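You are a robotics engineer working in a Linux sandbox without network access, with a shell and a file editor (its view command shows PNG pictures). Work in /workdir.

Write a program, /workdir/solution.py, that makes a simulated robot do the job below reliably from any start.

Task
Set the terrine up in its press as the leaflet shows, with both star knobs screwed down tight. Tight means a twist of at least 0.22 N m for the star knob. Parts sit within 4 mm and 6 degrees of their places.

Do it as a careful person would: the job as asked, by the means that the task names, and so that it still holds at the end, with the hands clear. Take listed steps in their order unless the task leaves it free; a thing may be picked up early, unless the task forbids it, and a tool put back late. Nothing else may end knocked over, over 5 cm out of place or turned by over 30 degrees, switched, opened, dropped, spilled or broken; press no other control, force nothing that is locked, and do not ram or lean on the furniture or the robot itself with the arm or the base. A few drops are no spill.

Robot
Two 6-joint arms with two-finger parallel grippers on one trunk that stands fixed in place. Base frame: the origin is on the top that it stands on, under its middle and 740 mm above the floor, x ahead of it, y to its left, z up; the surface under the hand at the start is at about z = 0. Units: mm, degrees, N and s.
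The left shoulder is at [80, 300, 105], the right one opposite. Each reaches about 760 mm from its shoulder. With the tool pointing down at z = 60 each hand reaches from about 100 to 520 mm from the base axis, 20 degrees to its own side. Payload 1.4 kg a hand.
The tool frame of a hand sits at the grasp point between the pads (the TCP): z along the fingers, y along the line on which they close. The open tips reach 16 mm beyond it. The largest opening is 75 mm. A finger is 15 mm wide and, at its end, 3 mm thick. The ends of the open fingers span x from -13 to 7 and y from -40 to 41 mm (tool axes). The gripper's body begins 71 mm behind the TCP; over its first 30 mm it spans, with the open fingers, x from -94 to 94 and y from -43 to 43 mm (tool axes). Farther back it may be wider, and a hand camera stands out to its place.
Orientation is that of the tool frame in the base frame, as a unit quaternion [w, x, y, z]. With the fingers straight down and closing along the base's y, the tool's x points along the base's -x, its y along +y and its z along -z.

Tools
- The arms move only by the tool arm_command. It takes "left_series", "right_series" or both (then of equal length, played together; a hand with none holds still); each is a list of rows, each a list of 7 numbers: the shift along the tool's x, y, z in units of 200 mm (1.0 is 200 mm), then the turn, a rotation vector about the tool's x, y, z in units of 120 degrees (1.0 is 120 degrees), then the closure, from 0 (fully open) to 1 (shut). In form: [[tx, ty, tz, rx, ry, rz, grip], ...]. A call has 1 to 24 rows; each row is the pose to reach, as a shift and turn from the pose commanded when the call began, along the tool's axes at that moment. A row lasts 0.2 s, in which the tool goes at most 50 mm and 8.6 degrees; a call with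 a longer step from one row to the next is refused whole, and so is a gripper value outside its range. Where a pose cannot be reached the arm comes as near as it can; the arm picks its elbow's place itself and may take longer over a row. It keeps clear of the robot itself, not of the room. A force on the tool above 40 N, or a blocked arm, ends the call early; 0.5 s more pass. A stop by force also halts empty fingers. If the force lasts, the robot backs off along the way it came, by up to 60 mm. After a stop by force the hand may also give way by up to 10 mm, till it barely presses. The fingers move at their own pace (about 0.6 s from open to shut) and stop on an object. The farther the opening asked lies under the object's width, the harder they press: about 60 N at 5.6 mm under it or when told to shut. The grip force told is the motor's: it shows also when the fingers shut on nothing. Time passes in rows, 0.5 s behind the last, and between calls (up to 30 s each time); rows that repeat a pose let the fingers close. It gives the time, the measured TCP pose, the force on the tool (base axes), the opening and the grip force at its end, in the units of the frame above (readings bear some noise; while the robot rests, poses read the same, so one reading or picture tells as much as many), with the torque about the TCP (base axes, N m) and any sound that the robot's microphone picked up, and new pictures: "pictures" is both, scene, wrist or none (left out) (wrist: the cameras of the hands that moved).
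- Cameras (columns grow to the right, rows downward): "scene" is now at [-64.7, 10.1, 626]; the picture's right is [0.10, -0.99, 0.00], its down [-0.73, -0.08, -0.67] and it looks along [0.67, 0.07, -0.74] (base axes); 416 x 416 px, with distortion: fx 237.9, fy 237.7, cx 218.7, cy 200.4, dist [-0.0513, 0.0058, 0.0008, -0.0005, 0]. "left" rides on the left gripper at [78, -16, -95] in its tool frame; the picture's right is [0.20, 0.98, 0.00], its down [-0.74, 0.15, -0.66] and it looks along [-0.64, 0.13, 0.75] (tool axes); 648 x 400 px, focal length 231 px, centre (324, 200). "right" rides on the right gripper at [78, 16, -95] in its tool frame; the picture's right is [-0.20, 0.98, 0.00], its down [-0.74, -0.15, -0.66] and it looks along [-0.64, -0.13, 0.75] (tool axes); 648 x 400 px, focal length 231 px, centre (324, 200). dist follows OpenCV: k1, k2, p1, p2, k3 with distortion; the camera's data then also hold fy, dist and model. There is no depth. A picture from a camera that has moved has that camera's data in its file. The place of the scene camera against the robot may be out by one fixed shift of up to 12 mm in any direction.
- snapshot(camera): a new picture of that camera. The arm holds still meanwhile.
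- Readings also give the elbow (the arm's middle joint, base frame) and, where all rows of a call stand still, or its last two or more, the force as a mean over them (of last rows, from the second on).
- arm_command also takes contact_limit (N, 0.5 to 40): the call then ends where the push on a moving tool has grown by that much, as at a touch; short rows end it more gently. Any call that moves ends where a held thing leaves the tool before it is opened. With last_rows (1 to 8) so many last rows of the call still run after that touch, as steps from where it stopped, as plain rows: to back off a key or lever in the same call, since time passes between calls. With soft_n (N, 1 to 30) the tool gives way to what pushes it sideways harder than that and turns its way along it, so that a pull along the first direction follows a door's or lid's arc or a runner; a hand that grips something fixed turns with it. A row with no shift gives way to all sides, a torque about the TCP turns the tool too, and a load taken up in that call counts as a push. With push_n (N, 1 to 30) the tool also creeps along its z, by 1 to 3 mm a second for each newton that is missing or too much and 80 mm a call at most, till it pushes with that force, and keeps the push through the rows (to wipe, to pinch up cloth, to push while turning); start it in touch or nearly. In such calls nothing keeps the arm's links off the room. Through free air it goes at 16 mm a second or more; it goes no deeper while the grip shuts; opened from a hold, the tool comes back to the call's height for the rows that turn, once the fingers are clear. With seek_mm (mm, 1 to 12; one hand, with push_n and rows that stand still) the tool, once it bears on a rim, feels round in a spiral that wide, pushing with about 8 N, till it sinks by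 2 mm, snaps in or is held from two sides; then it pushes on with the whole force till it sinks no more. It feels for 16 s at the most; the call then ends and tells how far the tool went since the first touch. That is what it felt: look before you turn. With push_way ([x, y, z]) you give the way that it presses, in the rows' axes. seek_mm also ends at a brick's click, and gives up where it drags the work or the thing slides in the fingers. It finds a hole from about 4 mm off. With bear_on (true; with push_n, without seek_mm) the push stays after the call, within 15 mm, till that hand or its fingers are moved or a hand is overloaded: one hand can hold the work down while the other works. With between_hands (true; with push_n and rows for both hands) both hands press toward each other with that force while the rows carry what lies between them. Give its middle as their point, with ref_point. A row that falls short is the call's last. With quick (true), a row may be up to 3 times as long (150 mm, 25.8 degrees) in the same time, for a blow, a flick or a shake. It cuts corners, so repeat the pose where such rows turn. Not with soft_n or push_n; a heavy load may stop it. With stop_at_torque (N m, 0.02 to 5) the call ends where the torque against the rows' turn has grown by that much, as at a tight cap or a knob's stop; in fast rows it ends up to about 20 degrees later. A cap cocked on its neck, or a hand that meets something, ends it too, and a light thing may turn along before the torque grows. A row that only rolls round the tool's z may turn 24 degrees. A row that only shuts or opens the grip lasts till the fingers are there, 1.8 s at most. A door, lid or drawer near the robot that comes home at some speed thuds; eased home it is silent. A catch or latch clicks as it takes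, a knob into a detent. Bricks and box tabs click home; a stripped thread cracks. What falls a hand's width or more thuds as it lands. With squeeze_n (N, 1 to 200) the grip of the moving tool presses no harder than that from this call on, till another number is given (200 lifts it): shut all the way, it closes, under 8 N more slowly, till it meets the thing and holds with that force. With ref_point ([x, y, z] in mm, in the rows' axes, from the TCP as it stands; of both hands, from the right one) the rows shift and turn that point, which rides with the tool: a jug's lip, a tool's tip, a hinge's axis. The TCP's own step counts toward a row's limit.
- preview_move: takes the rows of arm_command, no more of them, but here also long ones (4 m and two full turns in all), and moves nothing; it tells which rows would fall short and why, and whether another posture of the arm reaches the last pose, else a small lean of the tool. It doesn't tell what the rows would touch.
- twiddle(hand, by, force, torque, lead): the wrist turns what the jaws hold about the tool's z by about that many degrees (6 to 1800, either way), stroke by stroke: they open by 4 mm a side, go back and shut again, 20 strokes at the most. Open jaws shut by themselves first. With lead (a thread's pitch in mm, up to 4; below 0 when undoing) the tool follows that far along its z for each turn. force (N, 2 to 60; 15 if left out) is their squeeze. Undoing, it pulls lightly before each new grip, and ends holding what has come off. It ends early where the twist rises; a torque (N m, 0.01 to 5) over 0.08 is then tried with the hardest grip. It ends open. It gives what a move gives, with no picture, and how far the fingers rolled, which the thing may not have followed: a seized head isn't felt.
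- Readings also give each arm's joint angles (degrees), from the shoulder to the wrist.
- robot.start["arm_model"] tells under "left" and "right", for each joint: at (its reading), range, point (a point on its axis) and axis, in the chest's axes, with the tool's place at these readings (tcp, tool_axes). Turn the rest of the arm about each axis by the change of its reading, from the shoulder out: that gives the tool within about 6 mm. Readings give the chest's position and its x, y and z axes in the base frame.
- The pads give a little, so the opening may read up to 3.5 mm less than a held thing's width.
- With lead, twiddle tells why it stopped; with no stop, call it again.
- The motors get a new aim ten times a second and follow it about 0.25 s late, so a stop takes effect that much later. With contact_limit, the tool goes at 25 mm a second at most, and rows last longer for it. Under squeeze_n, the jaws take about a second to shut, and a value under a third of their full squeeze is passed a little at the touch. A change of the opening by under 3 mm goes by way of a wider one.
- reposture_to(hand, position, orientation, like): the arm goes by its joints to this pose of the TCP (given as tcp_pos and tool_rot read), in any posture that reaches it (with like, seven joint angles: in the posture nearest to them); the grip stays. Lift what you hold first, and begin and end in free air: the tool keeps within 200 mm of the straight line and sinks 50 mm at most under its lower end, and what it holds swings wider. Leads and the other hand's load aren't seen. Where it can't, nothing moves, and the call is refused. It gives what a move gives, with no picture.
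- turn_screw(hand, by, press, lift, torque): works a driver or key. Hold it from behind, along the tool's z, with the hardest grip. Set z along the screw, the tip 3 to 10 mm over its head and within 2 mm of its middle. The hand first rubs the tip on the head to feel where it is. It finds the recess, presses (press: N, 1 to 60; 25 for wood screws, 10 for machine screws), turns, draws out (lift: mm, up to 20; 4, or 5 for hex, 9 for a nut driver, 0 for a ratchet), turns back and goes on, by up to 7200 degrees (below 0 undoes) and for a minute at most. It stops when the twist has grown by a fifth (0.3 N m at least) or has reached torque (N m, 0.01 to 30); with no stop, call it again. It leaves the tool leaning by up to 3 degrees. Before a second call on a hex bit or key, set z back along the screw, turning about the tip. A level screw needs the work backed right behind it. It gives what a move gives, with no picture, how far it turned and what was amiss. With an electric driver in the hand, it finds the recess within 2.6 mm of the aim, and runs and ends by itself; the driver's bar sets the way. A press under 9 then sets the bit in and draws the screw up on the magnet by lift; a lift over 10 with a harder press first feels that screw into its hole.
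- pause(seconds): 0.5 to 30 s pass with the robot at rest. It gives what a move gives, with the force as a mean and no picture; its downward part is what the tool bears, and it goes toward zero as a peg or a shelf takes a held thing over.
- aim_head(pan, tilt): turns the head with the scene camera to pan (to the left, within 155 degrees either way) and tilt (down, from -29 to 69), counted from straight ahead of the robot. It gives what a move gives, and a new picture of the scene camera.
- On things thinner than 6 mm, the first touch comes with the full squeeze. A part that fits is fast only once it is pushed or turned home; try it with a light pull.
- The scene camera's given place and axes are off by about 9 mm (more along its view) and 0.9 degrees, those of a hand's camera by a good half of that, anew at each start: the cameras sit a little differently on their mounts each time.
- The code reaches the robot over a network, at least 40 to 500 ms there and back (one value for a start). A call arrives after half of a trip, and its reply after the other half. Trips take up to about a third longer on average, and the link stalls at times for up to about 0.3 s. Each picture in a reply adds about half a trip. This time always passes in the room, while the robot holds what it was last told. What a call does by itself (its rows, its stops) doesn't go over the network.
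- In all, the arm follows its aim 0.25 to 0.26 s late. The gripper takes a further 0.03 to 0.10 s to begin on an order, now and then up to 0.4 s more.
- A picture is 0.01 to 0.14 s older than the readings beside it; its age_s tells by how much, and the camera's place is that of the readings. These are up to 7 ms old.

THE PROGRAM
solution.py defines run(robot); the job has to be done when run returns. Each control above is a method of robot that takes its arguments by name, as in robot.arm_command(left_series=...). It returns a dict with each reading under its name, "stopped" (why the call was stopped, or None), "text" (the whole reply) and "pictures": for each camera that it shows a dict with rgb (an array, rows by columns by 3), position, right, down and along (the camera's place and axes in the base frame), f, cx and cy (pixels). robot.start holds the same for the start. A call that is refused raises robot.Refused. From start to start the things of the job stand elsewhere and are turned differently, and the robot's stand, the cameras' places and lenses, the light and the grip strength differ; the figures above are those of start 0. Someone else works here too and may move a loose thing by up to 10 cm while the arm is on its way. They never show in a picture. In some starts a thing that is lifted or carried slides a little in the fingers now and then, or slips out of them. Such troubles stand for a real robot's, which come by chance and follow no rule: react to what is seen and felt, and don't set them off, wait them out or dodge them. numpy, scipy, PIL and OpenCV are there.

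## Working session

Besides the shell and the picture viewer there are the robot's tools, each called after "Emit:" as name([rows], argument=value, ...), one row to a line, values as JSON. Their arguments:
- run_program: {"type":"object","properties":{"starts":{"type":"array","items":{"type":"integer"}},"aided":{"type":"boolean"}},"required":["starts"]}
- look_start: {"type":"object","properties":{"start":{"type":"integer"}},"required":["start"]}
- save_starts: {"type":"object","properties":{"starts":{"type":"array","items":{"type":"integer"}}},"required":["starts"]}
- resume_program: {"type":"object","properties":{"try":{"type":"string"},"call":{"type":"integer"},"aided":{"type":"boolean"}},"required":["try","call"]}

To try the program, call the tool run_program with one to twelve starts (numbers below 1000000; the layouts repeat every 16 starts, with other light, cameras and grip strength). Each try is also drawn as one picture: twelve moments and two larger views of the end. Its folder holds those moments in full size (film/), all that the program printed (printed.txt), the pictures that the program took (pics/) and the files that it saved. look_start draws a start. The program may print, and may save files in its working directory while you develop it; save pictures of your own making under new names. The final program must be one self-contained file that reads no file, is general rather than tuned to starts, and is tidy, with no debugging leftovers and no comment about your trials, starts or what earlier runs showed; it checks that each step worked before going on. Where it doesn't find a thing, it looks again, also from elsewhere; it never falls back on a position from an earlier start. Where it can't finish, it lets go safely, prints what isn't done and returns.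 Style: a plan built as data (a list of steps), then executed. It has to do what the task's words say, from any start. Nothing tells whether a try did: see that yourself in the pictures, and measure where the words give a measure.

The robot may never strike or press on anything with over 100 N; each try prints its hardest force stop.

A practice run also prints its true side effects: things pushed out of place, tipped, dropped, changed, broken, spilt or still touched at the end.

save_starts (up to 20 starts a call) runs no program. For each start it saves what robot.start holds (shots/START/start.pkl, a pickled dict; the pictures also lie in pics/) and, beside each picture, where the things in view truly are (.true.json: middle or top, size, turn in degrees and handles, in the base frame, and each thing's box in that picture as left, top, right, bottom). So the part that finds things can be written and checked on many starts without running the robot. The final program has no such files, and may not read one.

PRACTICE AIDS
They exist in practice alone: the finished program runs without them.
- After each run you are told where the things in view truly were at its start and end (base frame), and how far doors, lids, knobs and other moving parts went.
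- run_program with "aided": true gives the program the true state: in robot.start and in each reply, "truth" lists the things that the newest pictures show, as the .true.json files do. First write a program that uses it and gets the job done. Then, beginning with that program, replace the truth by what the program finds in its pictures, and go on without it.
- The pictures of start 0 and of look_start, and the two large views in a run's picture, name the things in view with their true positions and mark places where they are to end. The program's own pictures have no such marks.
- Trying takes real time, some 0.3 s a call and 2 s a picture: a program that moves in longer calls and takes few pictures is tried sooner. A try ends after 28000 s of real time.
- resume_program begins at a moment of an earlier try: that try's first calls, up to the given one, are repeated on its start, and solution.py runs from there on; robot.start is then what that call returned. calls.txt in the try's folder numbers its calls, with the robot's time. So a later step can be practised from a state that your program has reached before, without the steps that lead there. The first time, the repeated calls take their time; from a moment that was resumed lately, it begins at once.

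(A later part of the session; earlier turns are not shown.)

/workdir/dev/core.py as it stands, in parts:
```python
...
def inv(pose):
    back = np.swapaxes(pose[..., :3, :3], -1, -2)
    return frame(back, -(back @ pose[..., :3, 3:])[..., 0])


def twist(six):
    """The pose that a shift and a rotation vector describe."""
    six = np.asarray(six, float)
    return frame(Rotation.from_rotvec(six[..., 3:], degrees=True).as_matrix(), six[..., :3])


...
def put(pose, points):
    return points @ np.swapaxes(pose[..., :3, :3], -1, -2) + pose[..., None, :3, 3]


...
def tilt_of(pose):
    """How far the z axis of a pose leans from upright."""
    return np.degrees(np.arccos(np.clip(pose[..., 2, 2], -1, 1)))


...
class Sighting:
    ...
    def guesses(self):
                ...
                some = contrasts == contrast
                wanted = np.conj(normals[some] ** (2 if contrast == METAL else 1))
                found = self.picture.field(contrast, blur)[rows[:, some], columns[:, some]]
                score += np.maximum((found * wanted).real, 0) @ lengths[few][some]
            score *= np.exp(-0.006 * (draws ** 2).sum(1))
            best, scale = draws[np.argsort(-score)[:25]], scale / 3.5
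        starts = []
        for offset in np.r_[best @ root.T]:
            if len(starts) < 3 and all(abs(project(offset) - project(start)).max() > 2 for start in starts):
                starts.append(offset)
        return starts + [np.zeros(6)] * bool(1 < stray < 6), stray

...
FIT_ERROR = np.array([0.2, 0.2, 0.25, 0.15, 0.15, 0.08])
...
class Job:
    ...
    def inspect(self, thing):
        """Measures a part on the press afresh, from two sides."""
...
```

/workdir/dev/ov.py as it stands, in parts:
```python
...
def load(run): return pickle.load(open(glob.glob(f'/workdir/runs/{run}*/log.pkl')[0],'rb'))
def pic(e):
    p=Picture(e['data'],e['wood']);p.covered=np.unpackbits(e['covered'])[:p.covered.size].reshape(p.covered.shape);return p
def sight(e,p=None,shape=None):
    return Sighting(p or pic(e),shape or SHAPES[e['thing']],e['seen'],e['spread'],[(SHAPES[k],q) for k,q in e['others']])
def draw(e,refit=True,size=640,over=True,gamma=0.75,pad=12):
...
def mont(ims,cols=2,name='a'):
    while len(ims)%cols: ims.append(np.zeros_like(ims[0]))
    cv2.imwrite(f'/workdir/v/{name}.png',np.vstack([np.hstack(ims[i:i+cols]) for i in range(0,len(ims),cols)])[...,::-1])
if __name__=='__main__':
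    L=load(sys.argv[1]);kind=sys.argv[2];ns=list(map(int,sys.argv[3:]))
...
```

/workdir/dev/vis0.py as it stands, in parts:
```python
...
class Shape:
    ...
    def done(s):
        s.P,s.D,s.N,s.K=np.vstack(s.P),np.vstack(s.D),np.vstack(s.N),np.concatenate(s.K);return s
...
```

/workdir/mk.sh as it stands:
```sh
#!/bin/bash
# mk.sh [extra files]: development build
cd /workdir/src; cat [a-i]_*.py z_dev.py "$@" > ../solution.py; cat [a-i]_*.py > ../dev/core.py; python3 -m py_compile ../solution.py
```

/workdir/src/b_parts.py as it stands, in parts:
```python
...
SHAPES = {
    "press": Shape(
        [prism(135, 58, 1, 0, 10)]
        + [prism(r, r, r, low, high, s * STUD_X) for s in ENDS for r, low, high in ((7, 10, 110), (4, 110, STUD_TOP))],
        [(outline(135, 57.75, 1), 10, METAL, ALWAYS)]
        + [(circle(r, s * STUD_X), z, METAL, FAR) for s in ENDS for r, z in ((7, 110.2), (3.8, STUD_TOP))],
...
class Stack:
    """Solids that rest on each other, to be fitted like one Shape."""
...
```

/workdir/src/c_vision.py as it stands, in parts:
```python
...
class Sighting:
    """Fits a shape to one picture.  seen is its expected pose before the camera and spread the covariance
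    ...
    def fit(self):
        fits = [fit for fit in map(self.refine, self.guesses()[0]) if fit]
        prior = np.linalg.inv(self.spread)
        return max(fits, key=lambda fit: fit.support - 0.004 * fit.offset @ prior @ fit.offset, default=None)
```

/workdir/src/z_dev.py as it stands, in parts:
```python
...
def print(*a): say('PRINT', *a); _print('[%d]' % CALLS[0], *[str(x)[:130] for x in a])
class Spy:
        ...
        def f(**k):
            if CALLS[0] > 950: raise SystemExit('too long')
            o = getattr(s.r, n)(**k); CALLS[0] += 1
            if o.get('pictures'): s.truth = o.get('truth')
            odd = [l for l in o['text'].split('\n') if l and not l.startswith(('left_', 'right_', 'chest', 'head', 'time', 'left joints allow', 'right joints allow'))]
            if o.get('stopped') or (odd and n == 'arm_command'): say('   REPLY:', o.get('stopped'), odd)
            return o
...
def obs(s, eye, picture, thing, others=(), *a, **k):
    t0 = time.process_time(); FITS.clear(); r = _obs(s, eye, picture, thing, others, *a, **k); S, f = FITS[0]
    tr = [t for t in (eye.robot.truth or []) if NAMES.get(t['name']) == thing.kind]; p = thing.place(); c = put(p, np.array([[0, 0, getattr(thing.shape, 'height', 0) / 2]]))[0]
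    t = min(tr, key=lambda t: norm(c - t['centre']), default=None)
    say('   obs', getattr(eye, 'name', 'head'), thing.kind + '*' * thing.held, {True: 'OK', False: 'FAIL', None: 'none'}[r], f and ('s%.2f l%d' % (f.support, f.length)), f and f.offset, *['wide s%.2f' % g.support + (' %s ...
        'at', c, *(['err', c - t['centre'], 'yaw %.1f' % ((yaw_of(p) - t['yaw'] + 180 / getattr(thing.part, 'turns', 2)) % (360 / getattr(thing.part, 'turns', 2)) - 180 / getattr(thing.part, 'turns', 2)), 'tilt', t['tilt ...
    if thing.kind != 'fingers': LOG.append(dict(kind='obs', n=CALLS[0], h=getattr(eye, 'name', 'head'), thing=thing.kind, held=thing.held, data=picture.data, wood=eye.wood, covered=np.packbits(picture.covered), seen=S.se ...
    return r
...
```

```bash
cd /workdir; ./mk.sh; cat > dev/stk.py <<'E'
from ov import *
import time,collections
H={'tray':11,'mould':15,'plate':60,'block':70,'bar':110}
def stack(e):
    r=[];o=[]
    for k,p in e['others']:
        rel=inv(e['seen'])@p
        (r if k in H and abs(rel[2,3]-H[k])<0.7 and abs(rel[1,3])<5 and tilt_of(rel)<1 else o).append((k,p))
    return Sighting(pic(e),Stack([(SHAPES['press'],np.eye(4))]+[(SHAPES[k],inv(e['seen'])@p) for k,p in r]),e['seen'],e['spread'],[(SHAPES[k],p) for k,p in o]),[k for k,_ in r],[k for k,p in o if (inv(e['seen'])@p)[2,3]>15]
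if __name__=='__main__':
  for run in sys.argv[1:]:
    L=load(run);done=set()
    for e in L:
        if e['kind']=='obs' and e['thing']=='press' and e['h']!='head' and e['n'] not in done and e['n']<330:
            done.add(e['n']);S,r,o=stack(e)
            if not r: continue
            t=time.time();f=S.fit();t=time.time()-t;g=sight(e).fit()
            P=np.array([[-118,0,100],[118,0,100.]])
            d=put(twist(f.offset),P)-put(twist(g.offset),P) if f and g else np.zeros((2,3))
            print(run[-2:],e['n'],e['h'][0],len(r),o,'alone',g and '%.2f l%d'%(g.support,g.length),'stack',f and '%.2f l%d'%(f.support,f.length),'diff %.1f'%abs(d[:,:2]).max(),d[:,:2].ravel().round(1),'%.1fs'%t)
E
./py dev/stk.py 020_start71 | cut -c1-160 | head -40; (./py dev/stk.py 020_start6{0,1,2,3,4} > /tmp/s1 & ./py dev/stk.py 020_start6{5,6,7,8,9} 020_start70 > /tmp/s2; wait); cat /tmp/s1 /tmp/s2 | awk '{for(i=1;i<=NF;i++) if($i=="diff") print $(i+1), $0}' | sort -rn | cut -c1-170 | awk 'NR<=25 || NR%25==0'; cat /tmp/s1 /tmp/s2 | wc -l
```

```text
71 44 l 1 [] alone 0.73 l410 stack 0.62 l1271 diff 1.4 [1.4 0.3 1.4 0.9] 0.2s
71 56 l 1 ['mould'] alone 0.51 l480 stack 0.46 l899 diff 0.1 [ 0.   0.1  0.  -0. ] 0.2s
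71 59 l 1 ['mould'] alone 0.41 l624 stack 0.50 l1060 diff 0.2 [-0.2  0.  -0.2 -0.1] 0.2s
71 70 l 2 [] alone 0.44 l791 stack 0.54 l1855 diff 0.7 [-0.1 -0.7 -0.1 -0.2] 0.2s
71 77 r 2 [] alone 0.76 l725 stack 0.70 l1559 diff 1.0 [-0.2 -1.  -0.2  0. ] 0.4s
71 79 r 2 [] alone 0.72 l723 stack 0.70 l1559 diff 1.0 [-0.4 -0.1 -0.4  1. ] 0.4s
71 81 r 2 [] alone 0.73 l723 stack 0.70 l1559 diff 0.9 [-0.4 -0.1 -0.4  0.9] 0.4s
71 83 r 2 [] alone 0.69 l725 stack 0.70 l1559 diff 1.3 [0.8 1.3 0.8 1.3] 0.4s
71 96 r 2 ['plate'] alone 0.53 l921 stack 0.62 l1690 diff 0.4 [-0.4 -0.4 -0.4  0.2] 0.2s
71 98 r 2 ['plate'] alone 0.51 l986 stack 0.64 l1764 diff 0.2 [-0.2 -0.2 -0.2  0.1] 0.2s
71 110 r 3 [] alone 0.57 l882 stack 0.62 l2530 diff 0.2 [0.2 0.1 0.1 0.1] 0.4s
71 121 r 3 ['block'] alone 0.75 l942 stack 0.65 l2545 diff 0.3 [-0.   0.3 -0.   0.2] 0.4s
71 123 r 3 ['block'] alone 0.77 l967 stack 0.66 l2559 diff 0.2 [-0.   0.2 -0.   0.2] 0.4s
71 130 r 3 ['block'] alone 0.75 l822 stack 0.66 l2343 diff 0.2 [-0.1  0.2 -0.1  0.2] 0.4s
71 142 r 4 ['block'] alone 0.76 l401 stack 0.65 l2138 diff 1.0 [-0.5  1.  -0.5  0.7] 0.3s
71 144 r 4 ['block'] alone 0.69 l409 stack 0.64 l2257 diff 0.8 [-0.5  0.8 -0.5  0.1] 0.3s
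71 152 r 5 [] alone 0.77 l363 stack 0.68 l1993 diff 0.5 [-0.5  0.1 -0.5  0.5] 0.4s
71 167 l 5 ['bar'] alone 0.68 l122 stack 0.64 l617 diff 9.0 [-0.9  7.8 -0.9  9. ] 0.3s
71 170 l 5 ['bar'] alone 0.66 l128 stack 0.62 l710 diff 11.2 [-1.8 10.1 -1.8 11.2] 0.3s
71 181 l 5 ['bar'] alone 0.68 l125 stack 0.63 l709 diff 9.5 [-0.7  7.2 -0.7  9.5] 0.3s
71 188 l 5 ['bar'] alone 0.66 l123 stack 0.62 l695 diff 11.1 [-1.7 10.4 -1.7 11.1] 0.3s
71 196 l 5 ['bar'] alone 0.68 l119 stack 0.61 l681 diff 10.6 [-0.7  9.8 -0.7 10.6] 0.3s
71 207 l 5 ['bar'] alone 0.68 l115 stack 0.65 l703 diff 10.5 [-2.4 10.1 -2.4 10.5] 0.3s
71 240 l 5 ['bar'] alone 0.66 l108 stack 0.62 l595 diff 8.2 [-0.8  7.4 -0.8  8.2] 0.3s
71 242 l 5 ['bar'] alone 0.67 l111 stack 0.24 l579 diff 3.0 [-1.1  3.  -1.1  2.6] 0.3s
71 250 l 5 ['bar'] alone 0.65 l110 stack 0.61 l648 diff 10.1 [-0.9 10.1 -0.9 10.1] 0.3s
71 261 l 5 ['bar'] alone 0.66 l103 stack 0.27 l493 diff 3.3 [1.3 3.3 1.3 3.2] 0.3s
71 272 l 5 ['bar'] alone 0.66 l103 stack 0.62 l601 diff 10.0 [-0.9 10.  -0.9  9.9] 0.3s
71 283 l 5 ['bar'] alone 0.80 l89 stack 0.68 l613 diff 11.9 [-6.8  9.2 -6.8 11.9] 0.3s
71 308 l 5 [] alone 0.67 l599 stack 0.65 l1561 diff 1.4 [-0.   1.4 -0.   0.5] 0.5s
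71 310 l 5 [] alone 0.66 l583 stack 0.65 l1562 diff 7.4 [0.1 7.4 0.  6.2] 0.5s
71 312 l 5 [] alone 0.67 l599 stack 0.65 l1561 diff 1.4 [ 0.   1.4 -0.   0.5] 0.5s
71 314 l 5 [] alone 0.67 l597 stack 0.65 l1562 diff 2.4 [0.  2.4 0.  1.3] 0.5s
71 325 l 5 ['bar'] alone 0.31 l128 stack 0.60 l672 diff 0.9 [-0.1 -0.2 -0.1  0.9] 0.3s
71 328 l 5 ['bar'] alone 0.53 l33 stack 0.62 l616 diff 7.9 [-2.   7.9 -2.   7.3] 0.3s
6.9 62 79 r 2 [] alone 0.60 l802 stack 0.69 l1526 diff 6.9 [-1.9  6.9 -2.2 -2.6] 0.4s
5.7 62 81 r 2 [] alone 0.62 l733 stack 0.68 l1530 diff 5.7 [-1.5  5.7 -1.8 -2.2] 0.4s
4.7 69 191 l 5 ['bar'] alone 0.58 l418 stack 0.61 l1062 diff 4.7 [4.7 1.3 4.7 1.8] 0.3s
3.9 66 312 l 5 ['plate', 'knob', 'knob'] alone 0.68 l250 stack 0.63 l1018 diff 3.9 [-0.7  3.9 -0.7  0.3] 0.3s
3.8 67 198 l 5 ['bar'] alone 0.89 l388 stack 0.49 l1265 diff 3.8 [3.8 1.3 3.8 1.2] 0.3s
3.6 66 314 l 5 ['plate', 'knob', 'knob'] alone 0.69 l249 stack 0.59 l1112 diff 3.6 [-1.1  3.6 -1.2  0.7] 0.3s
3.6 64 313 l 6 ['knob', 'knob'] alone 0.72 l183 stack 0.68 l910 diff 3.6 [-1.2  3.6 -1.2  1.1] 0.4s
3.2 60 96 r 2 [] alone 0.89 l597 stack 0.71 l1384 diff 3.2 [-3.2  2.3 -3.1  0.3] 0.4s
3.2 60 94 r 2 [] alone 0.89 l598 stack 0.71 l1382 diff 3.2 [-3.2  2.3 -3.1  0.4] 0.4s
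3.2 60 92 r 2 [] alone 0.89 l598 stack 0.71 l1382 diff 3.2 [-3.2  2.3 -3.1  0.4] 0.4s
3.2 60 90 r 2 [] alone 0.89 l598 stack 0.71 l1382 diff 3.2 [-3.2  2.3 -3.1  0.4] 0.4s
3.1 67 81 r 2 [] alone 0.78 l712 stack 0.70 l1388 diff 3.1 [-0.6  2.1 -0.6  3.1] 0.4s
2.8 66 105 r 2 ['plate'] alone 0.94 l254 stack 0.68 l963 diff 2.8 [-2.8  0.3 -2.8 -0.1] 0.2s
2.7 67 85 r 2 [] alone 0.78 l711 stack 0.70 l1386 diff 2.7 [-0.6  1.8 -0.6  2.7] 0.4s
2.7 67 83 r 2 [] alone 0.78 l711 stack 0.70 l1388 diff 2.7 [-0.6  1.8 -0.6  2.7] 0.4s
2.7 63 88 r 1 ['mould'] alone 0.96 l285 stack 0.67 l596 diff 2.7 [ 2.7 -0.2  2.7 -0.1] 0.2s
2.6 66 202 r 5 ['plate', 'knob'] alone 0.90 l566 stack 0.75 l1208 diff 2.6 [-2.6  0.5 -2.6 -0.1] 0.3s
2.4 70 153 l 4 ['block'] alone 0.84 l555 stack 0.56 l1670 diff 2.4 [-2.4  0.1 -2.4 -0.7] 0.3s
2.3 68 91 r 1 ['mould'] alone 0.95 l248 stack 0.71 l341 diff 2.3 [-2.3  0.3 -2.3  0.1] 0.1s
2.3 67 88 r 2 [] alone 0.78 l710 stack 0.70 l1388 diff 2.3 [-0.5  1.4 -0.5  2.3] 0.4s
2.2 69 171 l 4 ['block'] alone 0.78 l277 stack 0.57 l1737 diff 2.2 [-0.6  2.2 -0.6  0.5] 0.3s
2.2 67 74 l 2 [] alone 0.55 l608 stack 0.54 l1498 diff 2.2 [-2.2  0.6 -2.2  1.3] 0.2s
2.2 65 202 r 3 ['block'] alone 0.53 l965 stack 0.41 l2992 diff 2.2 [-0.9  2.2 -0.9 -0.4] 0.4s
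2.1 66 156 r 3 ['plate', 'block'] alone 0.92 l289 stack 0.61 l1356 diff 2.1 [-0.4  2.1 -0.4  0.7] 0.3s
2.1 65 47 l 1 [] alone 0.68 l749 stack 0.62 l1217 diff 2.1 [-2.1 -0.5 -2.1  0.4] 0.3s
1.4 69 173 l 4 ['block'] alone 0.76 l261 stack 0.55 l1794 diff 1.4 [-0.2  1.4 -0.2  0.5] 0.3s
1.1 65 173 r 2 ['plate'] alone 0.90 l199 stack 0.68 l754 diff 1.1 [ 0.6 -0.3  0.6 -1.1] 0.2s
0.9 62 147 r 5 [] alone 0.76 l294 stack 0.65 l1444 diff 0.9 [-0.9 -0.6 -0.9  0.1] 0.4s
0.7 63 175 r 5 [] alone 0.82 l930 stack 0.66 l2899 diff 0.7 [-0.3 -0.  -0.3 -0.7] 0.5s
0.6 61 94 r 1 ['mould'] alone 0.96 l233 stack 0.66 l669 diff 0.6 [0.5 0.3 0.5 0.6] 0.2s
0.5 60 82 l 1 ['mould'] alone 0.79 l537 stack 0.78 l1082 diff 0.5 [0.1 0.5 0.1 0.1] 0.2s
0.3 67 61 l 1 ['mould'] alone 0.54 l334 stack 0.59 l576 diff 0.3 [-0.   0.3 -0.  -0. ] 0.1s
0.2 66 71 l 1 ['mould'] alone 0.89 l226 stack 0.74 l424 diff 0.2 [0.2 0.1 0.2 0.1] 0.1s
0.1 64 92 r 2 ['plate'] alone 0.77 l1120 stack 0.66 l2153 diff 0.1 [-0.1  0.1 -0.1 -0. ] 0.3s
261
```

```bash
cd /workdir; cat > dev/stv.py <<'E'
import ov
from stk import *
ims=[];old=ov.sight
for a in sys.argv[1:]:
    run,n=a.split(':');e=[e for e in load(run) if e['kind']=='obs' and e['n']==int(n) and e['thing']=='press'][0]
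    ov.sight=lambda e:stack(e)[0];ims.append(draw(e,size=640))
mont(ims)
E
./py dev/stv.py 020_start67:198 020_start69:191 020_start66:105 020_start65:202
```

```text
(no output)
```

View /workdir/v/a.png

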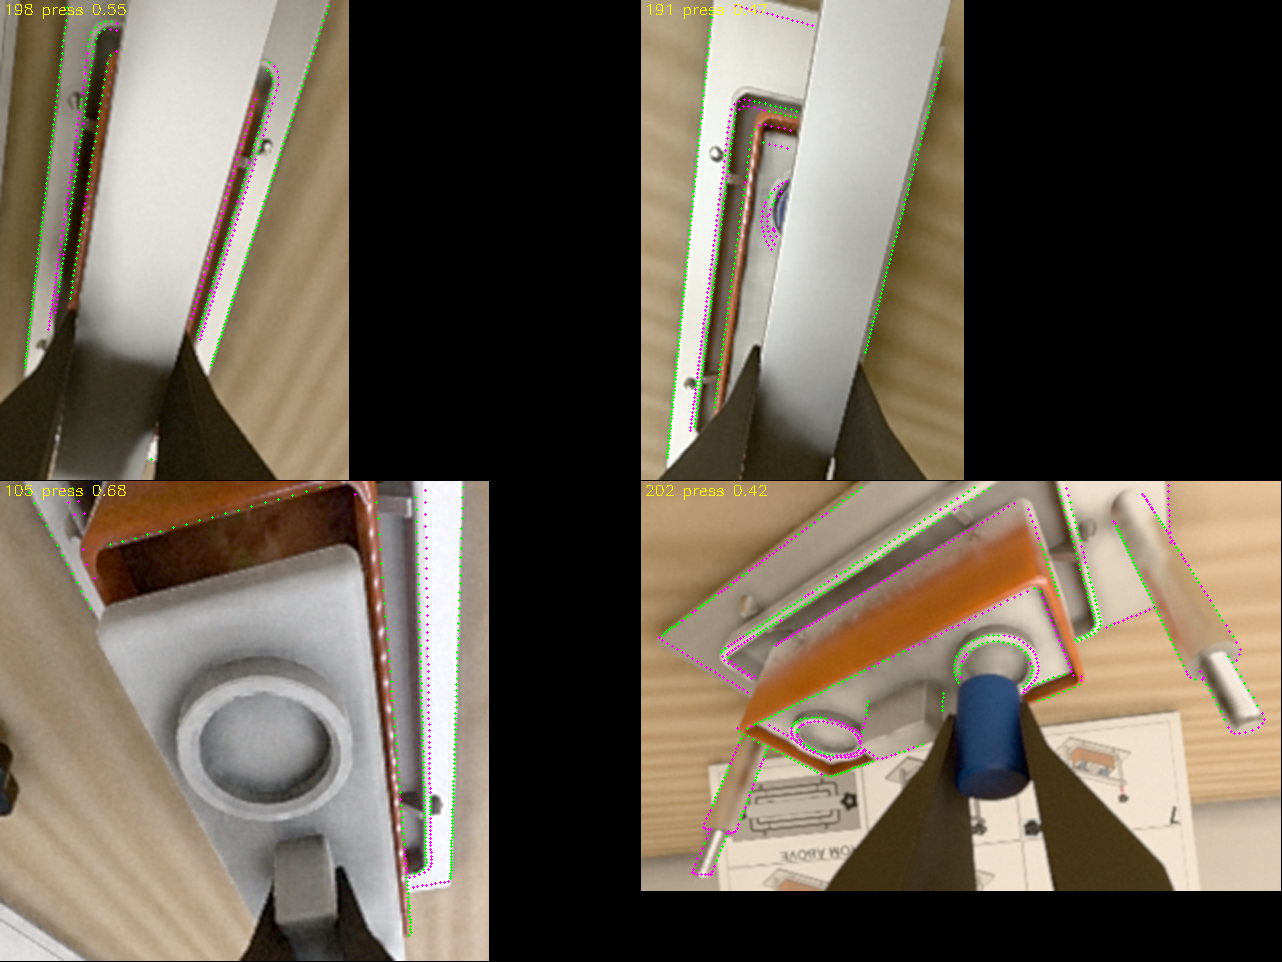

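```bash
cd /workdir; cat > dev/stk2.py <<'E'
from stk import *
import core,re,inspect
src=inspect.getsource(Sighting.guesses)
def variant(few,starts,sep):
    s=src.replace('// 120','// %d'%few).replace('len(starts) < 3','len(starts) < %d'%starts).replace('.max() > 2 ','.max() > %f '%sep)
    import textwrap;ns={};exec(textwrap.dedent(s),vars(core),ns);return ns['guesses']
V={'120/3':variant(120,3,2),'240/3':variant(240,3,2),'120/6':variant(120,6,2),'240/6':variant(240,6,2)}
R=[]
for run in sys.argv[2:]:
    done=set()
    for e in load(run):
        if e['kind']=='obs' and e['thing']=='press' and e['h']!='head' and e['n'] not in done and e['n']<260:
            done.add(e['n']);S,r,o=stack(e)
            if not r or any(k in H and k!='bar' and abs((inv(e['seen'])@p)[2,3]-H[k])<4 and k in o and k!='block' for k,p in e['others']): continue
            S.spread=S.spread+np.diag((FIT_ERROR*4)**2);res={}
            for k,v in V.items():
                Sighting.guesses=v;t=time.time();res[k]=[(f.support,f.offset) if (f:=S.fit()) else (0,np.zeros(6)) for _ in range(2)]+[(time.time()-t)/2]
            R.append((run,e['n'],res))
pickle.dump(R,open(sys.argv[1],'wb'))
E
(timeout 560 ./py dev/stk2.py /tmp/k1.pkl 020_start6{0,2,4,5} 020_start71 & timeout 560 ./py dev/stk2.py /tmp/k2.pkl 020_start6{6,7,8,9} 020_start70; wait); cat > /tmp/a.py <<'E'
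from core import *;import pickle
R=pickle.load(open('/tmp/k1.pkl','rb'))+pickle.load(open('/tmp/k2.pkl','rb'));print(len(R))
P=np.array([[-100,0,60],[100,0,60.]])
for k in R[0][2]:
    bad=[]
    for run,n,res in R:
        b=max((x for v in res.values() for x in v[:2]),key=lambda x:x[0])
        for s,o in res[k][:2]:
            d=abs(put(twist(o),P)-put(twist(b[1]),P))[:,:2].max()
            if d>2 and s<b[0]-0.03: bad.append('%s:%d %.2f/%.2f %.0f'%(run[-2:],n,s,b[0],d))
    print(k,'%.2fs'%np.mean([r[2][k][2] for r in R]),len(bad),bad[:10])
print(np.percentile([max(x[0] for v in res.values() for x in v[:2]) for _,_,res in R],[0,2,10,50,90]))
E
./py /tmp/a.py
```

```text
199
120/3 0.30s 1 ['67:200 0.44/0.67 7']
240/3 0.30s 2 ['67:200 0.44/0.67 7', '68:93 0.48/0.54 2']
120/6 0.48s 3 ['71:242 0.27/0.70 6', '67:200 0.44/0.67 7', '68:93 0.48/0.54 2']
240/6 0.49s 1 ['71:242 0.28/0.70 6']
[0.41674591 0.48462343 0.55917068 0.66818406 0.75909458]
```

```bash
cd /workdir; for s in 60:52 62:159 68:178; do r=${s%:*}; n=${s#*:}; grep -B5 -A12 "^\[$n\] PRINT" runs/020_start$r/say.txt | grep -v "obs head\|ADOPT [kbp]" | cut -c1-200; grep -A60 "^\[$n\] PRINT" runs/020_start$r/say.txt | grep -m2 "ADOPT \(mould\|bar\)" | cut -c1-150; echo; done; f=$(grep -l ASIDE runs/020_start6*/say.txt); echo $f; for g in $f; do grep -B8 -A3 ASIDE $g | cut -c1-190 | head -52; echo; done
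```

```text
[39] CHOOSE mould 22.24 ('left', (0, 0, 28, 0), array([  -0. ,   -9.4, -179.8])) 0.3s
[42]    obs left mould OK s0.84 l633 [ 1.9 -0.2  3.1  0.2  0.3 -0.1] wide s0.84 at [534.3 275.3  30. ] err [3.3 2.3 0. ] yaw 0.2 tilt 0
[44]    obs left mould OK s0.80 l725 [ 1.9 -0.4  1.6  0.  -0.  -0.3] wide s0.80 at [534.4 275.   30. ] err [3.4 2.  0. ] yaw 0.1 tilt 0
[51]    obs left mould* OK s0.85 l617 [-0.2 -0.5  1.3 -1.3 -0.4  0.2] at [528.7 274.4  52.7] err [4.7 2.4 2.7] yaw 0.1 tilt 3
[52]    REPLY: stopped in row 11 (left hand): the held thing left the tool; the commanded pose is now the measured one ['stopped in row 11 (left hand): the held thing left the tool; the commanded pose
[52] PRINT To place the mould: the left arm stopped: stopped in row 11 (left hand): the held thing left the tool; the commanded pose is now the measured one.
[58] ADOPT mould 1.27 (array([552.4, 206. ,   0. ]), -104, 0) 1.72[552 206   0] 1.66[552 208   0] 1.63[552 207   0] 0.88[ 419 -631    0] 0.83[ 404 -580    0]
[58] ADOPT mould 1.27 (array([552.4, 206. ,   0. ]), -104, 0) 1.72[552 206   0] 1.66[552 208   0] 1.63[552 207   0] 0.88[ 419 -631    0] 0.83[ 404 -58
[58] ADOPT bar 1.27 (array([297.1,  85.6,  -0. ]), -87, 0) 1.84[297  86   0] 1.84[297  86   0] 1.84[297  86   0] 1.62[297  86   0] 1.62[297  85   0]

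[147] CHOOSE bar 19.06 ('right', (0, 0, 1, 0), array([  28.2,    0. , -177.8])) 0.0s
[149]    obs right bar OK s0.90 l622 [ 0.2 -2.4  0.2 -0.2 -0.1 -0.2] at [ 167.6 -194.7    6. ] err [ 0.6 -3.7  0. ] yaw -0.3 tilt 0
[151]    obs right bar OK s0.93 l699 [ 1.2  0.7  0.2  0.1 -0.2 -0.3] at [ 167.7 -194.7    6. ] err [ 0.7 -3.7  0. ] yaw -0.3 tilt 0
[158]    obs right bar* OK s0.95 l436 [ 0.1  0.1 -0.  -0.  -0.4 -0.1] at [ 167.8 -195.5   30.9] err [ 0.8 -5.5  1.9] yaw -0.3 tilt 0
[159]    REPLY: stopped in row 10 (right hand): the held thing left the tool; the commanded pose is now the measured one ['stopped in row 10 (right hand): the held thing left the tool; the commanded p
[159] PRINT To place the bar: the right arm stopped: stopped in row 10 (right hand): the held thing left the tool; the commanded pose is now the measured one.
[167] ADOPT bar 1.27 (array([ 174.2, -193.5,   -0. ]), -87, 0) 1.80[ 174 -193    0] 1.75[ 174 -193    0] 1.75[ 174 -194    0] 1.26[319  98 110] 1.26[3

[168] CHOOSE bar 20.09 ('right', (0, 0, 1, 0), array([ -28.2,   -0. , -177.8])) 0.0s
[170]    obs right bar OK s0.95 l458 [ 1.4  0.1 -0.4  0.  -0.3  0.2] at [ 187.7 -123.3    6. ] err [1.7 0.7 0. ] yaw 0.4 tilt 0
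[172]    obs right bar OK s0.94 l526 [ 0.6  0.4  0.1  0.  -0.2 -0.1] at [ 187.7 -123.2    6. ] err [1.7 0.8 0. ] yaw 0.4 tilt 0
[177]    obs right bar* OK s0.89 l450 [ 0.1 -0.2  0.  -0.1  0.   0.4] at [ 187.  -124.    28.5] err [ 1.  -0.   0.5] yaw 0.4 tilt 0
[178]    REPLY: stopped in row 12 (right hand): the held thing left the tool; the commanded pose is now the measured one ['stopped in row 12 (right hand): the held thing left the tool; the commanded p
[178] PRINT To place the bar: the right arm stopped: stopped in row 12 (right hand): the held thing left the tool; the commanded pose is now the measured one.
[186] ADOPT bar 1.27 (array([276.7, -67.7,  -0. ]), -111, 0) 1.84[277 -68   0] 1.83[277 -68   0] 1.81[277 -68   0] 1.47[537 795   0] 1.47[536 795   0]

runs/020_start61/say.txt runs/020_start64/say.txt
[220]    obs right press OK s0.87 l538 [ 0.4  0.2 -0.1  0.1  0.   0. ] at [ 385.5 -191.1   66.9] err [ 2.5 -6.1 -0.1] yaw -0.0 tilt 0
[220]    obs right knob* OK s0.64 l242 [ 0.  -0.1  0.  -0.1  0.  -0.1] wide s0.65 wide s0.64 wide s0.64 at [ 366.7 -307.5  153.2] err [ 5.7 -3.5 -1.8] yaw 1.0 tilt 1
[221]       mv insert.settle.glide [-0.6 -0.1  8.2 -0.2  0.1 -0. ] F [0.2, -0.9, 0.3] w 40.8
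[222]       mv insert.bites.glide [ 0.7  0.   0.9  0.2 -0.  -0.1] F [0.5, -0.6, 1.7] w 40.8
[224]       mv insert.bites.wiggle [-0.3  0.4  1.   0.1 -0.1 -0.1] F [2.9, 0.4, 3.1] w 40.8
[225]       mv fasten.insert.bites [  1.2   1.6   0.4   0.4  -0.  -89.6] F [-0.8, 0.8, 3.6] w 40.8
[226]       mv insert.bites.glide [ -0.8   1.2   4.3   0.5   0.3 -90.1] F [-0.5, -0.2, -2.4] w 40.8
[227]       mv fasten.insert.glide [ -0.4   1.5  10.1   0.5   0.3 -90. ] F [-2.7, -1.4, -3.0] w 40.8
[227]    ASIDE [-1.9  0.8  0.   0.   0.   0. ]
[228]       mv insert.settle.glide [-1.6  2.1 11.2  0.  -0.3  0. ] F [1.1, -0.1, 0.1] w 40.8
[229]    obs right press OK s0.86 l532 [-0.1  0.6 -0.2  0.2 -0.   0. ] at [ 385.5 -191.1   66.9] err [ 2.5 -6.1 -0.1] yaw 0.0 tilt 0
[229]    obs right knob* OK s0.64 l242 [ 0.  -0.1  0.1 -0.  -0.  -0.1] wide s0.65 wide s0.65 wide s0.65 at [ 364.6 -309.1  153.3] err [ 5.6 -4.1 -2.7] yaw 0.9 tilt 1
[230]       mv insert.settle.glide [-2.   1.1  7.6  0.3  0.2  0.3] F [-1.3, 0.2, 0.5] w 40.8
[231]       mv insert.bites.glide [-2.5  1.8  1.5  0.4  0.1 -0.2] F [2.8, -0.2, 1.9] w 40.8
[233]       mv insert.bites.wiggle [-2.5  2.   1.   0.  -0.  -0.2] F [1.4, 0.0, 3.3] w 40.8
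[234]       mv fasten.insert.bites [  0.6   4.8   0.6   1.2   0.4 -89.3] F [-1.6, 1.5, 1.6] w 40.8
[235]       mv insert.bites.glide [ -0.5   2.1   6.1   0.7   0.1 -90.1] F [-1.8, 0.6, -1.6] w 40.8
[236]       mv fasten.insert.glide [ -0.7   2.6   9.9   0.6   0.1 -90.1] F [-3.4, 0.3, -2.5] w 40.8
[236]    ASIDE [-1.6 -0.6  0.   0.   0.   0. ]
[237]       mv insert.settle.glide [-1.9  0.5 11.3  0.1  0.1 -0.1] F [-1.3, -0.6, -2.2] w 40.8
[238]    obs right press OK s0.87 l533 [ 1.3  1.2  0.1  0.2 -0.   0.2] at [ 385.6 -191.    66.9] err [ 2.6 -6.  -0.1] yaw 0.0 tilt 0
[238]    obs right knob* OK s0.63 l242 [-0.  -0.  -0.  -0.  -0.  -0.1] wide s0.63 wide s0.64 wide s0.63 at [ 366.5 -310.3  153.7] err [ 5.5 -3.3 -2.3] yaw 0.7 tilt 1
[239]       mv insert.settle.glide [-1.5 -0.5  7.   0.  -0.1  0.1] F [0.4, -1.2, 0.5] w 40.8
[240]       mv insert.bites.glide [-1.7 -0.1  2.4  0.2 -0.   0.1] F [0.9, -0.3, 0.9] w 40.8
[242]       mv insert.bites.wiggle [-3.   0.4  0.7  0.  -0.  -0.2] F [0.5, -0.1, 2.4] w 40.8
[243]       mv fasten.insert.bites [  0.1   3.3   0.6   1.1   0.3 -89.3] F [0.0, 1.5, 3.1] w 40.8
[244]       mv insert.bites.glide [ -1.5   0.2   5.2   0.3   0.3 -90.1] F [-1.4, -1.2, -1.3] w 40.8
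[245]       mv fasten.insert.glide [ -1.8   0.2  10.4   0.4   0.4 -90.2] F [-3.1, 0.2, -2.4] w 40.8
[245]    ASIDE [ 1.2 -0.8  0.   0.   0.   0. ]
[246]       mv insert.settle.glide [ 0.1  0.4 12.4  0.1  0.2  0. ] F [-0.8, -0.6, -2.0] w 40.8
[247]       mv insert.settle.glide [ 1.3 -0.8 10.2 -0.  -0.2  0. ] F [0.8, -1.0, 1.2] w 40.8
[248]    obs right press OK s0.86 l545 [ 0.8  0.9 -0.3  0.2 -0.   0.1] at [ 385.7 -190.9   66.9] err [ 2.7 -5.9 -0.1] yaw 0.1 tilt 0
[248]    obs right knob* OK s0.64 l242 [-0.  -0.  -0.1  0.   0.  -0.1] wide s0.64 wide s0.64 wide s0.64 at [ 368.8 -307.   152.6] err [ 5.8 -4.  -2.4] yaw 1.0 tilt 1
[249]       mv insert.settle.glide [ 0.9 -0.3  6.8  0.2  0.  -0.1] F [-0.2, -0.5, 0.4] w 40.8
[250]       mv insert.bites.glide [0.6 0.4 1.  0.2 0.  0.1] F [2.8, -0.2, 1.6] w 40.8
[252]       mv insert.bites.wiggle [-0.1  0.8  1.   0.1 -0.1 -0.2] F [1.0, 0.5, 1.9] w 40.8
[253]       mv fasten.insert.bites [  1.    0.3   0.2   0.1   0.3 -89.6] F [0.7, 1.5, 3.7] w 40.8
[254]       mv insert.bites.glide [  0.1  -0.4   4.6   0.2   0.3 -90.1] F [-3.0, 1.0, -2.5] w 40.8
[255]       mv fasten.insert.glide [ -0.2   0.1  10.    0.1   0.5 -90.2] F [-3.9, -0.2, -2.6] w 40.8
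[255]    ASIDE [ 1.3 -2.1  0.   0.   0.   0. ]
[256]       mv insert.settle.glide [ 1.9 -1.5 12.2 -0.2 -0.1 -0.1] F [-1.9, 0.5, -1.9] w 40.8
[257]    obs right press OK s0.88 l549 [ 0.7  1.1 -0.3  0.2  0.   0.2] at [ 385.7 -190.9   66.9] err [ 2.7 -5.9 -0.1] yaw 0.1 tilt 0
[257]    obs right knob* OK s0.66 l246 [ 0.  -0.1  0.1  0.   0.  -0. ] wide s0.66 wide s0.66 wide s0.66 at [ 369.1 -306.4  154.6] err [ 5.1 -3.4 -2.4] yaw 0.8 tilt 1

[92]    obs right plate* OK s0.68 l1510 [ 0.1  0.  -0.1  0.1 -0.   0. ] wide s0.68 wide s0.68 wide s0.68 at [384.6  23.1  99.2] err [4.6 3.1 0.2] yaw 0.0 tilt 0
[93]       mv insert.settle.glide [ 1.3 -0.8 17.3 -0.2 -0.1 -0.1] F [-0.9, 0.7, -1.2] w 35.1
[94]       mv insert.settle.glide [-4.3 -1.4 19.  -0.3  0.5  0.3] F [4.4, 3.3, -0.6] w 35.1
[95]       mv insert.settle.glide [ 1.8  0.7 18.6  0.  -0.2 -0.1] F [-3.2, -2.6, -1.6] w 35.1
[96]       mv insert.settle.glide [ 0.2  0.1 17.7 -0.1  0.1 -0.1] F [3.2, 2.4, 0.6] w 35.1
[97]       mv insert.sinks.glide [ 0.1  2.1 15.6  0.8 -0.6  0.2] F [3.3, 1.2, 2.2] w 35.1
[99]       mv insert.sinks.wiggle [-1.5  2.3 15.2  0.6 -0.1 -0. ] F [1.3, 0.8, 2.5] w 35.1
[100]       mv place.insert.glide [-1.9  1.7 20.6  0.3  0.1  0. ] F [-4.5, -3.7, -2.7] w 35.1
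[100]    ASIDE [ 0.7 -0.3  0.   0.   0.   0.1]
[101]       mv insert.settle.glide [ 0.5 -1.7 20.4 -0.5  0.2 -0.2] F [-4.2, -2.4, -2.4] w 35.1
[102]    obs right press OK s0.78 l1135 [ 1.2 -2.3 -0.1 -0.2  0.1 -0.1] wide s0.78 at [384.1  20.6  66.8] err [ 4.1  3.6 -0.2] yaw -0.0 tilt 0
[102]    obs right mould OK s0.79 l328 [-0.   0.  -0.1  0.  -0.   0. ] wide s0.79 at [383.4  19.8  44.6] err [ 4.4  2.8 -0.4] yaw -0.1 tilt 0
```

```bash
cd /workdir; awk '/CHOOSE knob/{f=1} f' runs/020_start61/say.txt | cut -c1-200 | head -12; sed -n '/^\[257\]/,/^\[270\]/p' runs/020_start61/say.txt | cut -c1-200 | head -14; ./py dev/ov.py 020_start61 knob 208 210 215 220 | cut -c1-100; grep "obs right knob" runs/020_start61/say.txt | head -6 | cut -c1-8
```

```text
[204] CHOOSE knob 12.77 ('right', (2, 0, 7, 270), array([ 16.9,  -2.7, 161.2])) 0.1s
[204] CHOOSE knob 12.43 ('right', (2, 0, 7, 270), array([ -13.2,   -6.7, -125.4])) 0.1s
[207]    obs right knob OK s0.78 l247 [ 1.6 -0.4 -1.2 -0.1 -0.3 -6.1] wide s0.79 at [ 277.2 -446.    11.8] err [-0.8 -8.  -0.2] yaw 0.6 tilt 0
[209]    obs right knob OK s0.72 l290 [ 0.3  0.5 -0.5 -0.  -0.1 -0.3] wide s0.71 at [ 277.3 -446.4   11.8] err [-0.7 -8.4 -0.2] yaw 0.3 tilt 0
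[214]    obs right knob* OK s0.65 l245 [-1.9  0.7 -0.5 -0.4  0.4  0.1] wide s0.68 wide s0.68 wide s0.68 at [ 276.5 -448.4   34.5] err [ -1.5 -10.4  -1.5] yaw 0.6 tilt 1
[217]    obs right press OK s0.87 l530 [ 0.6  0.4 -0.3  0.1  0.1  0.1] at [ 385.4 -191.1   66.9] err [ 2.4 -6.1 -0.1] yaw -0.0 tilt 0
[217]    obs right knob* OK s0.65 l242 [-0.2 -0.  -0.  -0.1 -0.  -0.1] wide s0.66 wide s0.66 wide s0.66 at [ 365.4 -310.3  160.2] err [ 5.4 -3.3 -1.8] yaw 0.9 tilt 0
[218]       mv insert.settle.glide [-1.4  1.  11.3  0.4 -0.  -0.1] F [3.2, -1.4, 2.1] w 40.8
[219]       mv insert.settle.glide [ 0.5  0.1 11.1 -0.2 -0.1  0.1] F [2.5, -1.6, 0.7] w 40.8
[220]    obs right press OK s0.87 l538 [ 0.4  0.2 -0.1  0.1  0.   0. ] at [ 385.5 -191.1   66.9] err [ 2.5 -6.1 -0.1] yaw -0.0 tilt 0
[220]    obs right knob* OK s0.64 l242 [ 0.  -0.1  0.  -0.1  0.  -0.1] wide s0.65 wide s0.64 wide s0.64 at [ 366.7 -307.5  153.2] err [ 5.7 -3.5 -1.8] yaw 1.0 tilt 1
[221]       mv insert.settle.glide [-0.6 -0.1  8.2 -0.2  0.1 -0. ] F [0.2, -0.9, 0.3] w 40.8
[257]    obs right press OK s0.88 l549 [ 0.7  1.1 -0.3  0.2  0.   0.2] at [ 385.7 -190.9   66.9] err [ 2.7 -5.9 -0.1] yaw 0.1 tilt 0
[257]    obs right knob* OK s0.66 l246 [ 0.  -0.1  0.1  0.   0.  -0. ] wide s0.66 wide s0.66 wide s0.66 at [ 369.1 -306.4  154.6] err [ 5.1 -3.4 -2.4] yaw 0.8 tilt 1
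[258]       mv insert.settle.glide [ 1.3 -0.5  5.4  0.2 -0.   0.1] F [-2.1, 0.0, -1.3] w 40.8
[259]       mv insert.settle.glide [ 1.2 -0.9  5.3  0.5  0.1  0. ] F [-1.8, -0.2, -3.0] w 40.8
[260]       mv insert.settle.glide [ 1.1 -1.7  9.1  0.2  0.  -0. ] F [-0.3, 0.7, -2.9] w 40.8
[261]       mv insert.bites.glide [ 0.9 -2.2  2.6  0.  -0.   0. ] F [3.1, 0.2, 1.2] w 40.8
[263]       mv insert.bites.wiggle [ 0.7 -2.3 -3.2  0.6 -0.2 -0.3] F [4.4, 0.6, 1.8] w 40.8
[264]       mv fasten.insert.bites [ -2.5  -1.5  -4.4   0.4   0.1 -90.1] F [-5.4, -2.0, -4.1] w 40.8
[265]       mv insert.bites.glide [ -2.5  -1.5  -4.    0.7   0.5 -90.5] F [-6.4, -3.9, -8.1] w 40.8
[266]       mv fasten.release.relax [ -2.9  -1.5  -4.1   0.7   0.4 -90.5] F [-0.8, -1.1, -1.4] w 40.8
[269]    obs right press OK s0.84 l164 [ 0.5  2.5 -0.4  0.3 -0.   0. ] wide s0.84 at [ 385.7 -190.8   66.9] err [ 2.7 -5.8 -0.1] yaw 0.1 tilt 0
[269]    obs right knob OK s0.70 l283 [ 0.1  0.5 -0.7 -0.2 -0.1 -1.3] wide s0.71 at [ 367.4 -307.6  141.8] err [ 2.4 -5.6  0.8] yaw -0.6 tilt 0
[269] CHOOSE knob 6.2 ('right', (2, 0, 7, 270), array([ 16.9,  -2.7, 161.2])) 0.0s
[270]       mv tighten.approach.travel [ 357.2 -309.6  196.2] yaw 115.6 F [3.0, 0.3, 0.8] T [-0.03, 0.06, -0.05] w 55.7 0.0
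[207]   
[209]   
[214]   
[217]   
[220]   
[229]   
```

```bash
cd /workdir; cat > dev/kn.py <<'E'
from ov import *
ims=[]
for a in sys.argv[2:]:
    run,n=a.split(':');e=[e for e in load(run) if e['kind']=='obs' and e['n']==int(n) and e['thing']==sys.argv[1]][0]
    ims+= [draw(e,refit=False,size=430,pad=25,gamma=0.5),draw(e,refit=False,size=430,pad=25,over=False,gamma=0.5)]
mont(ims,4)
E
./py dev/kn.py knob 020_start61:209 020_start61:214 020_start61:220 020_start61:269; for s in 60 61 62 63 64 65 66 67 68 69; do grep -A1 "obs.*press" runs/020_start$s/say.txt | grep -B1 "knob\*" | grep -v "^--" | sed -E 's/.*obs (\w+) (\w+)\*? OK (s[0-9.]+).*err \[([^]]*)\].*/\2 \3 \4/' | awk -v s=$s '$1=="press"{x=$3;y=$4;z=$5} $1=="knob"{printf "%s(%.1f %.1f %.1f) ",$2,$3-x,$4-y,$5-z} END{print " <- " s}' | cut -c1-200; done
```

```text
s0.87(-0.1 0.5 2.7) s0.86(-0.1 0.4 3.1) s0.74(2.6 2.3 -1.3) s0.75(2.6 2.1 0.0)  <- 60
s0.65(3.0 2.8 -1.7) s0.64(3.2 2.6 -1.7) s0.64(3.1 2.0 -2.6) s0.63(2.9 2.7 -2.2) s0.64(3.1 1.9 -2.3) s0.66(2.4 2.5 -2.3) s0.73(0.5 3.3 -1.7) s0.73(0.3 2.8 -1.0)  <- 61
s0.69(-1.7 5.6 -0.3) s0.73(-1.6 5.1 -0.2) s0.84(1.8 -0.1 -0.9) s0.84(1.3 0.0 -0.6)  <- 62
s0.84(1.9 2.0 0.0) s0.84(2.0 1.4 0.4) s0.75(1.0 0.9 -0.9) s0.75(0.1 0.9 -0.5)  <- 63
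s0.81(0.1 1.7 -1.1) s0.80(-0.1 1.4 -0.7) s0.86(2.3 1.4 0.1) s0.90(2.0 1.5 0.3)  <- 64
s0.68(2.9 3.2 -2.5) s0.70(2.6 3.0 -1.2) s0.80(1.0 0.0 0.2) s0.81(0.9 0.0 -0.8)  <- 65
s0.78(0.5 2.2 -0.5) s0.80(0.5 1.9 0.2) s0.81(1.2 1.8 -0.3) s0.78(1.1 2.1 0.1)  <- 66
s0.78(1.9 0.8 0.0) s0.75(2.0 1.1 0.8) s0.81(-0.9 0.1 1.4) s0.80(-1.2 -0.9 1.6)  <- 67
s0.79(0.8 1.1 -0.1) s0.80(0.0 0.5 0.2) s0.79(0.5 1.7 1.3) s0.80(0.7 1.9 0.8)  <- 68
s0.72(-1.4 1.2 1.0) s0.74(0.4 1.0 0.2) s0.85(0.7 2.4 -0.6) s0.86(0.8 1.8 -0.3)  <- 69
```

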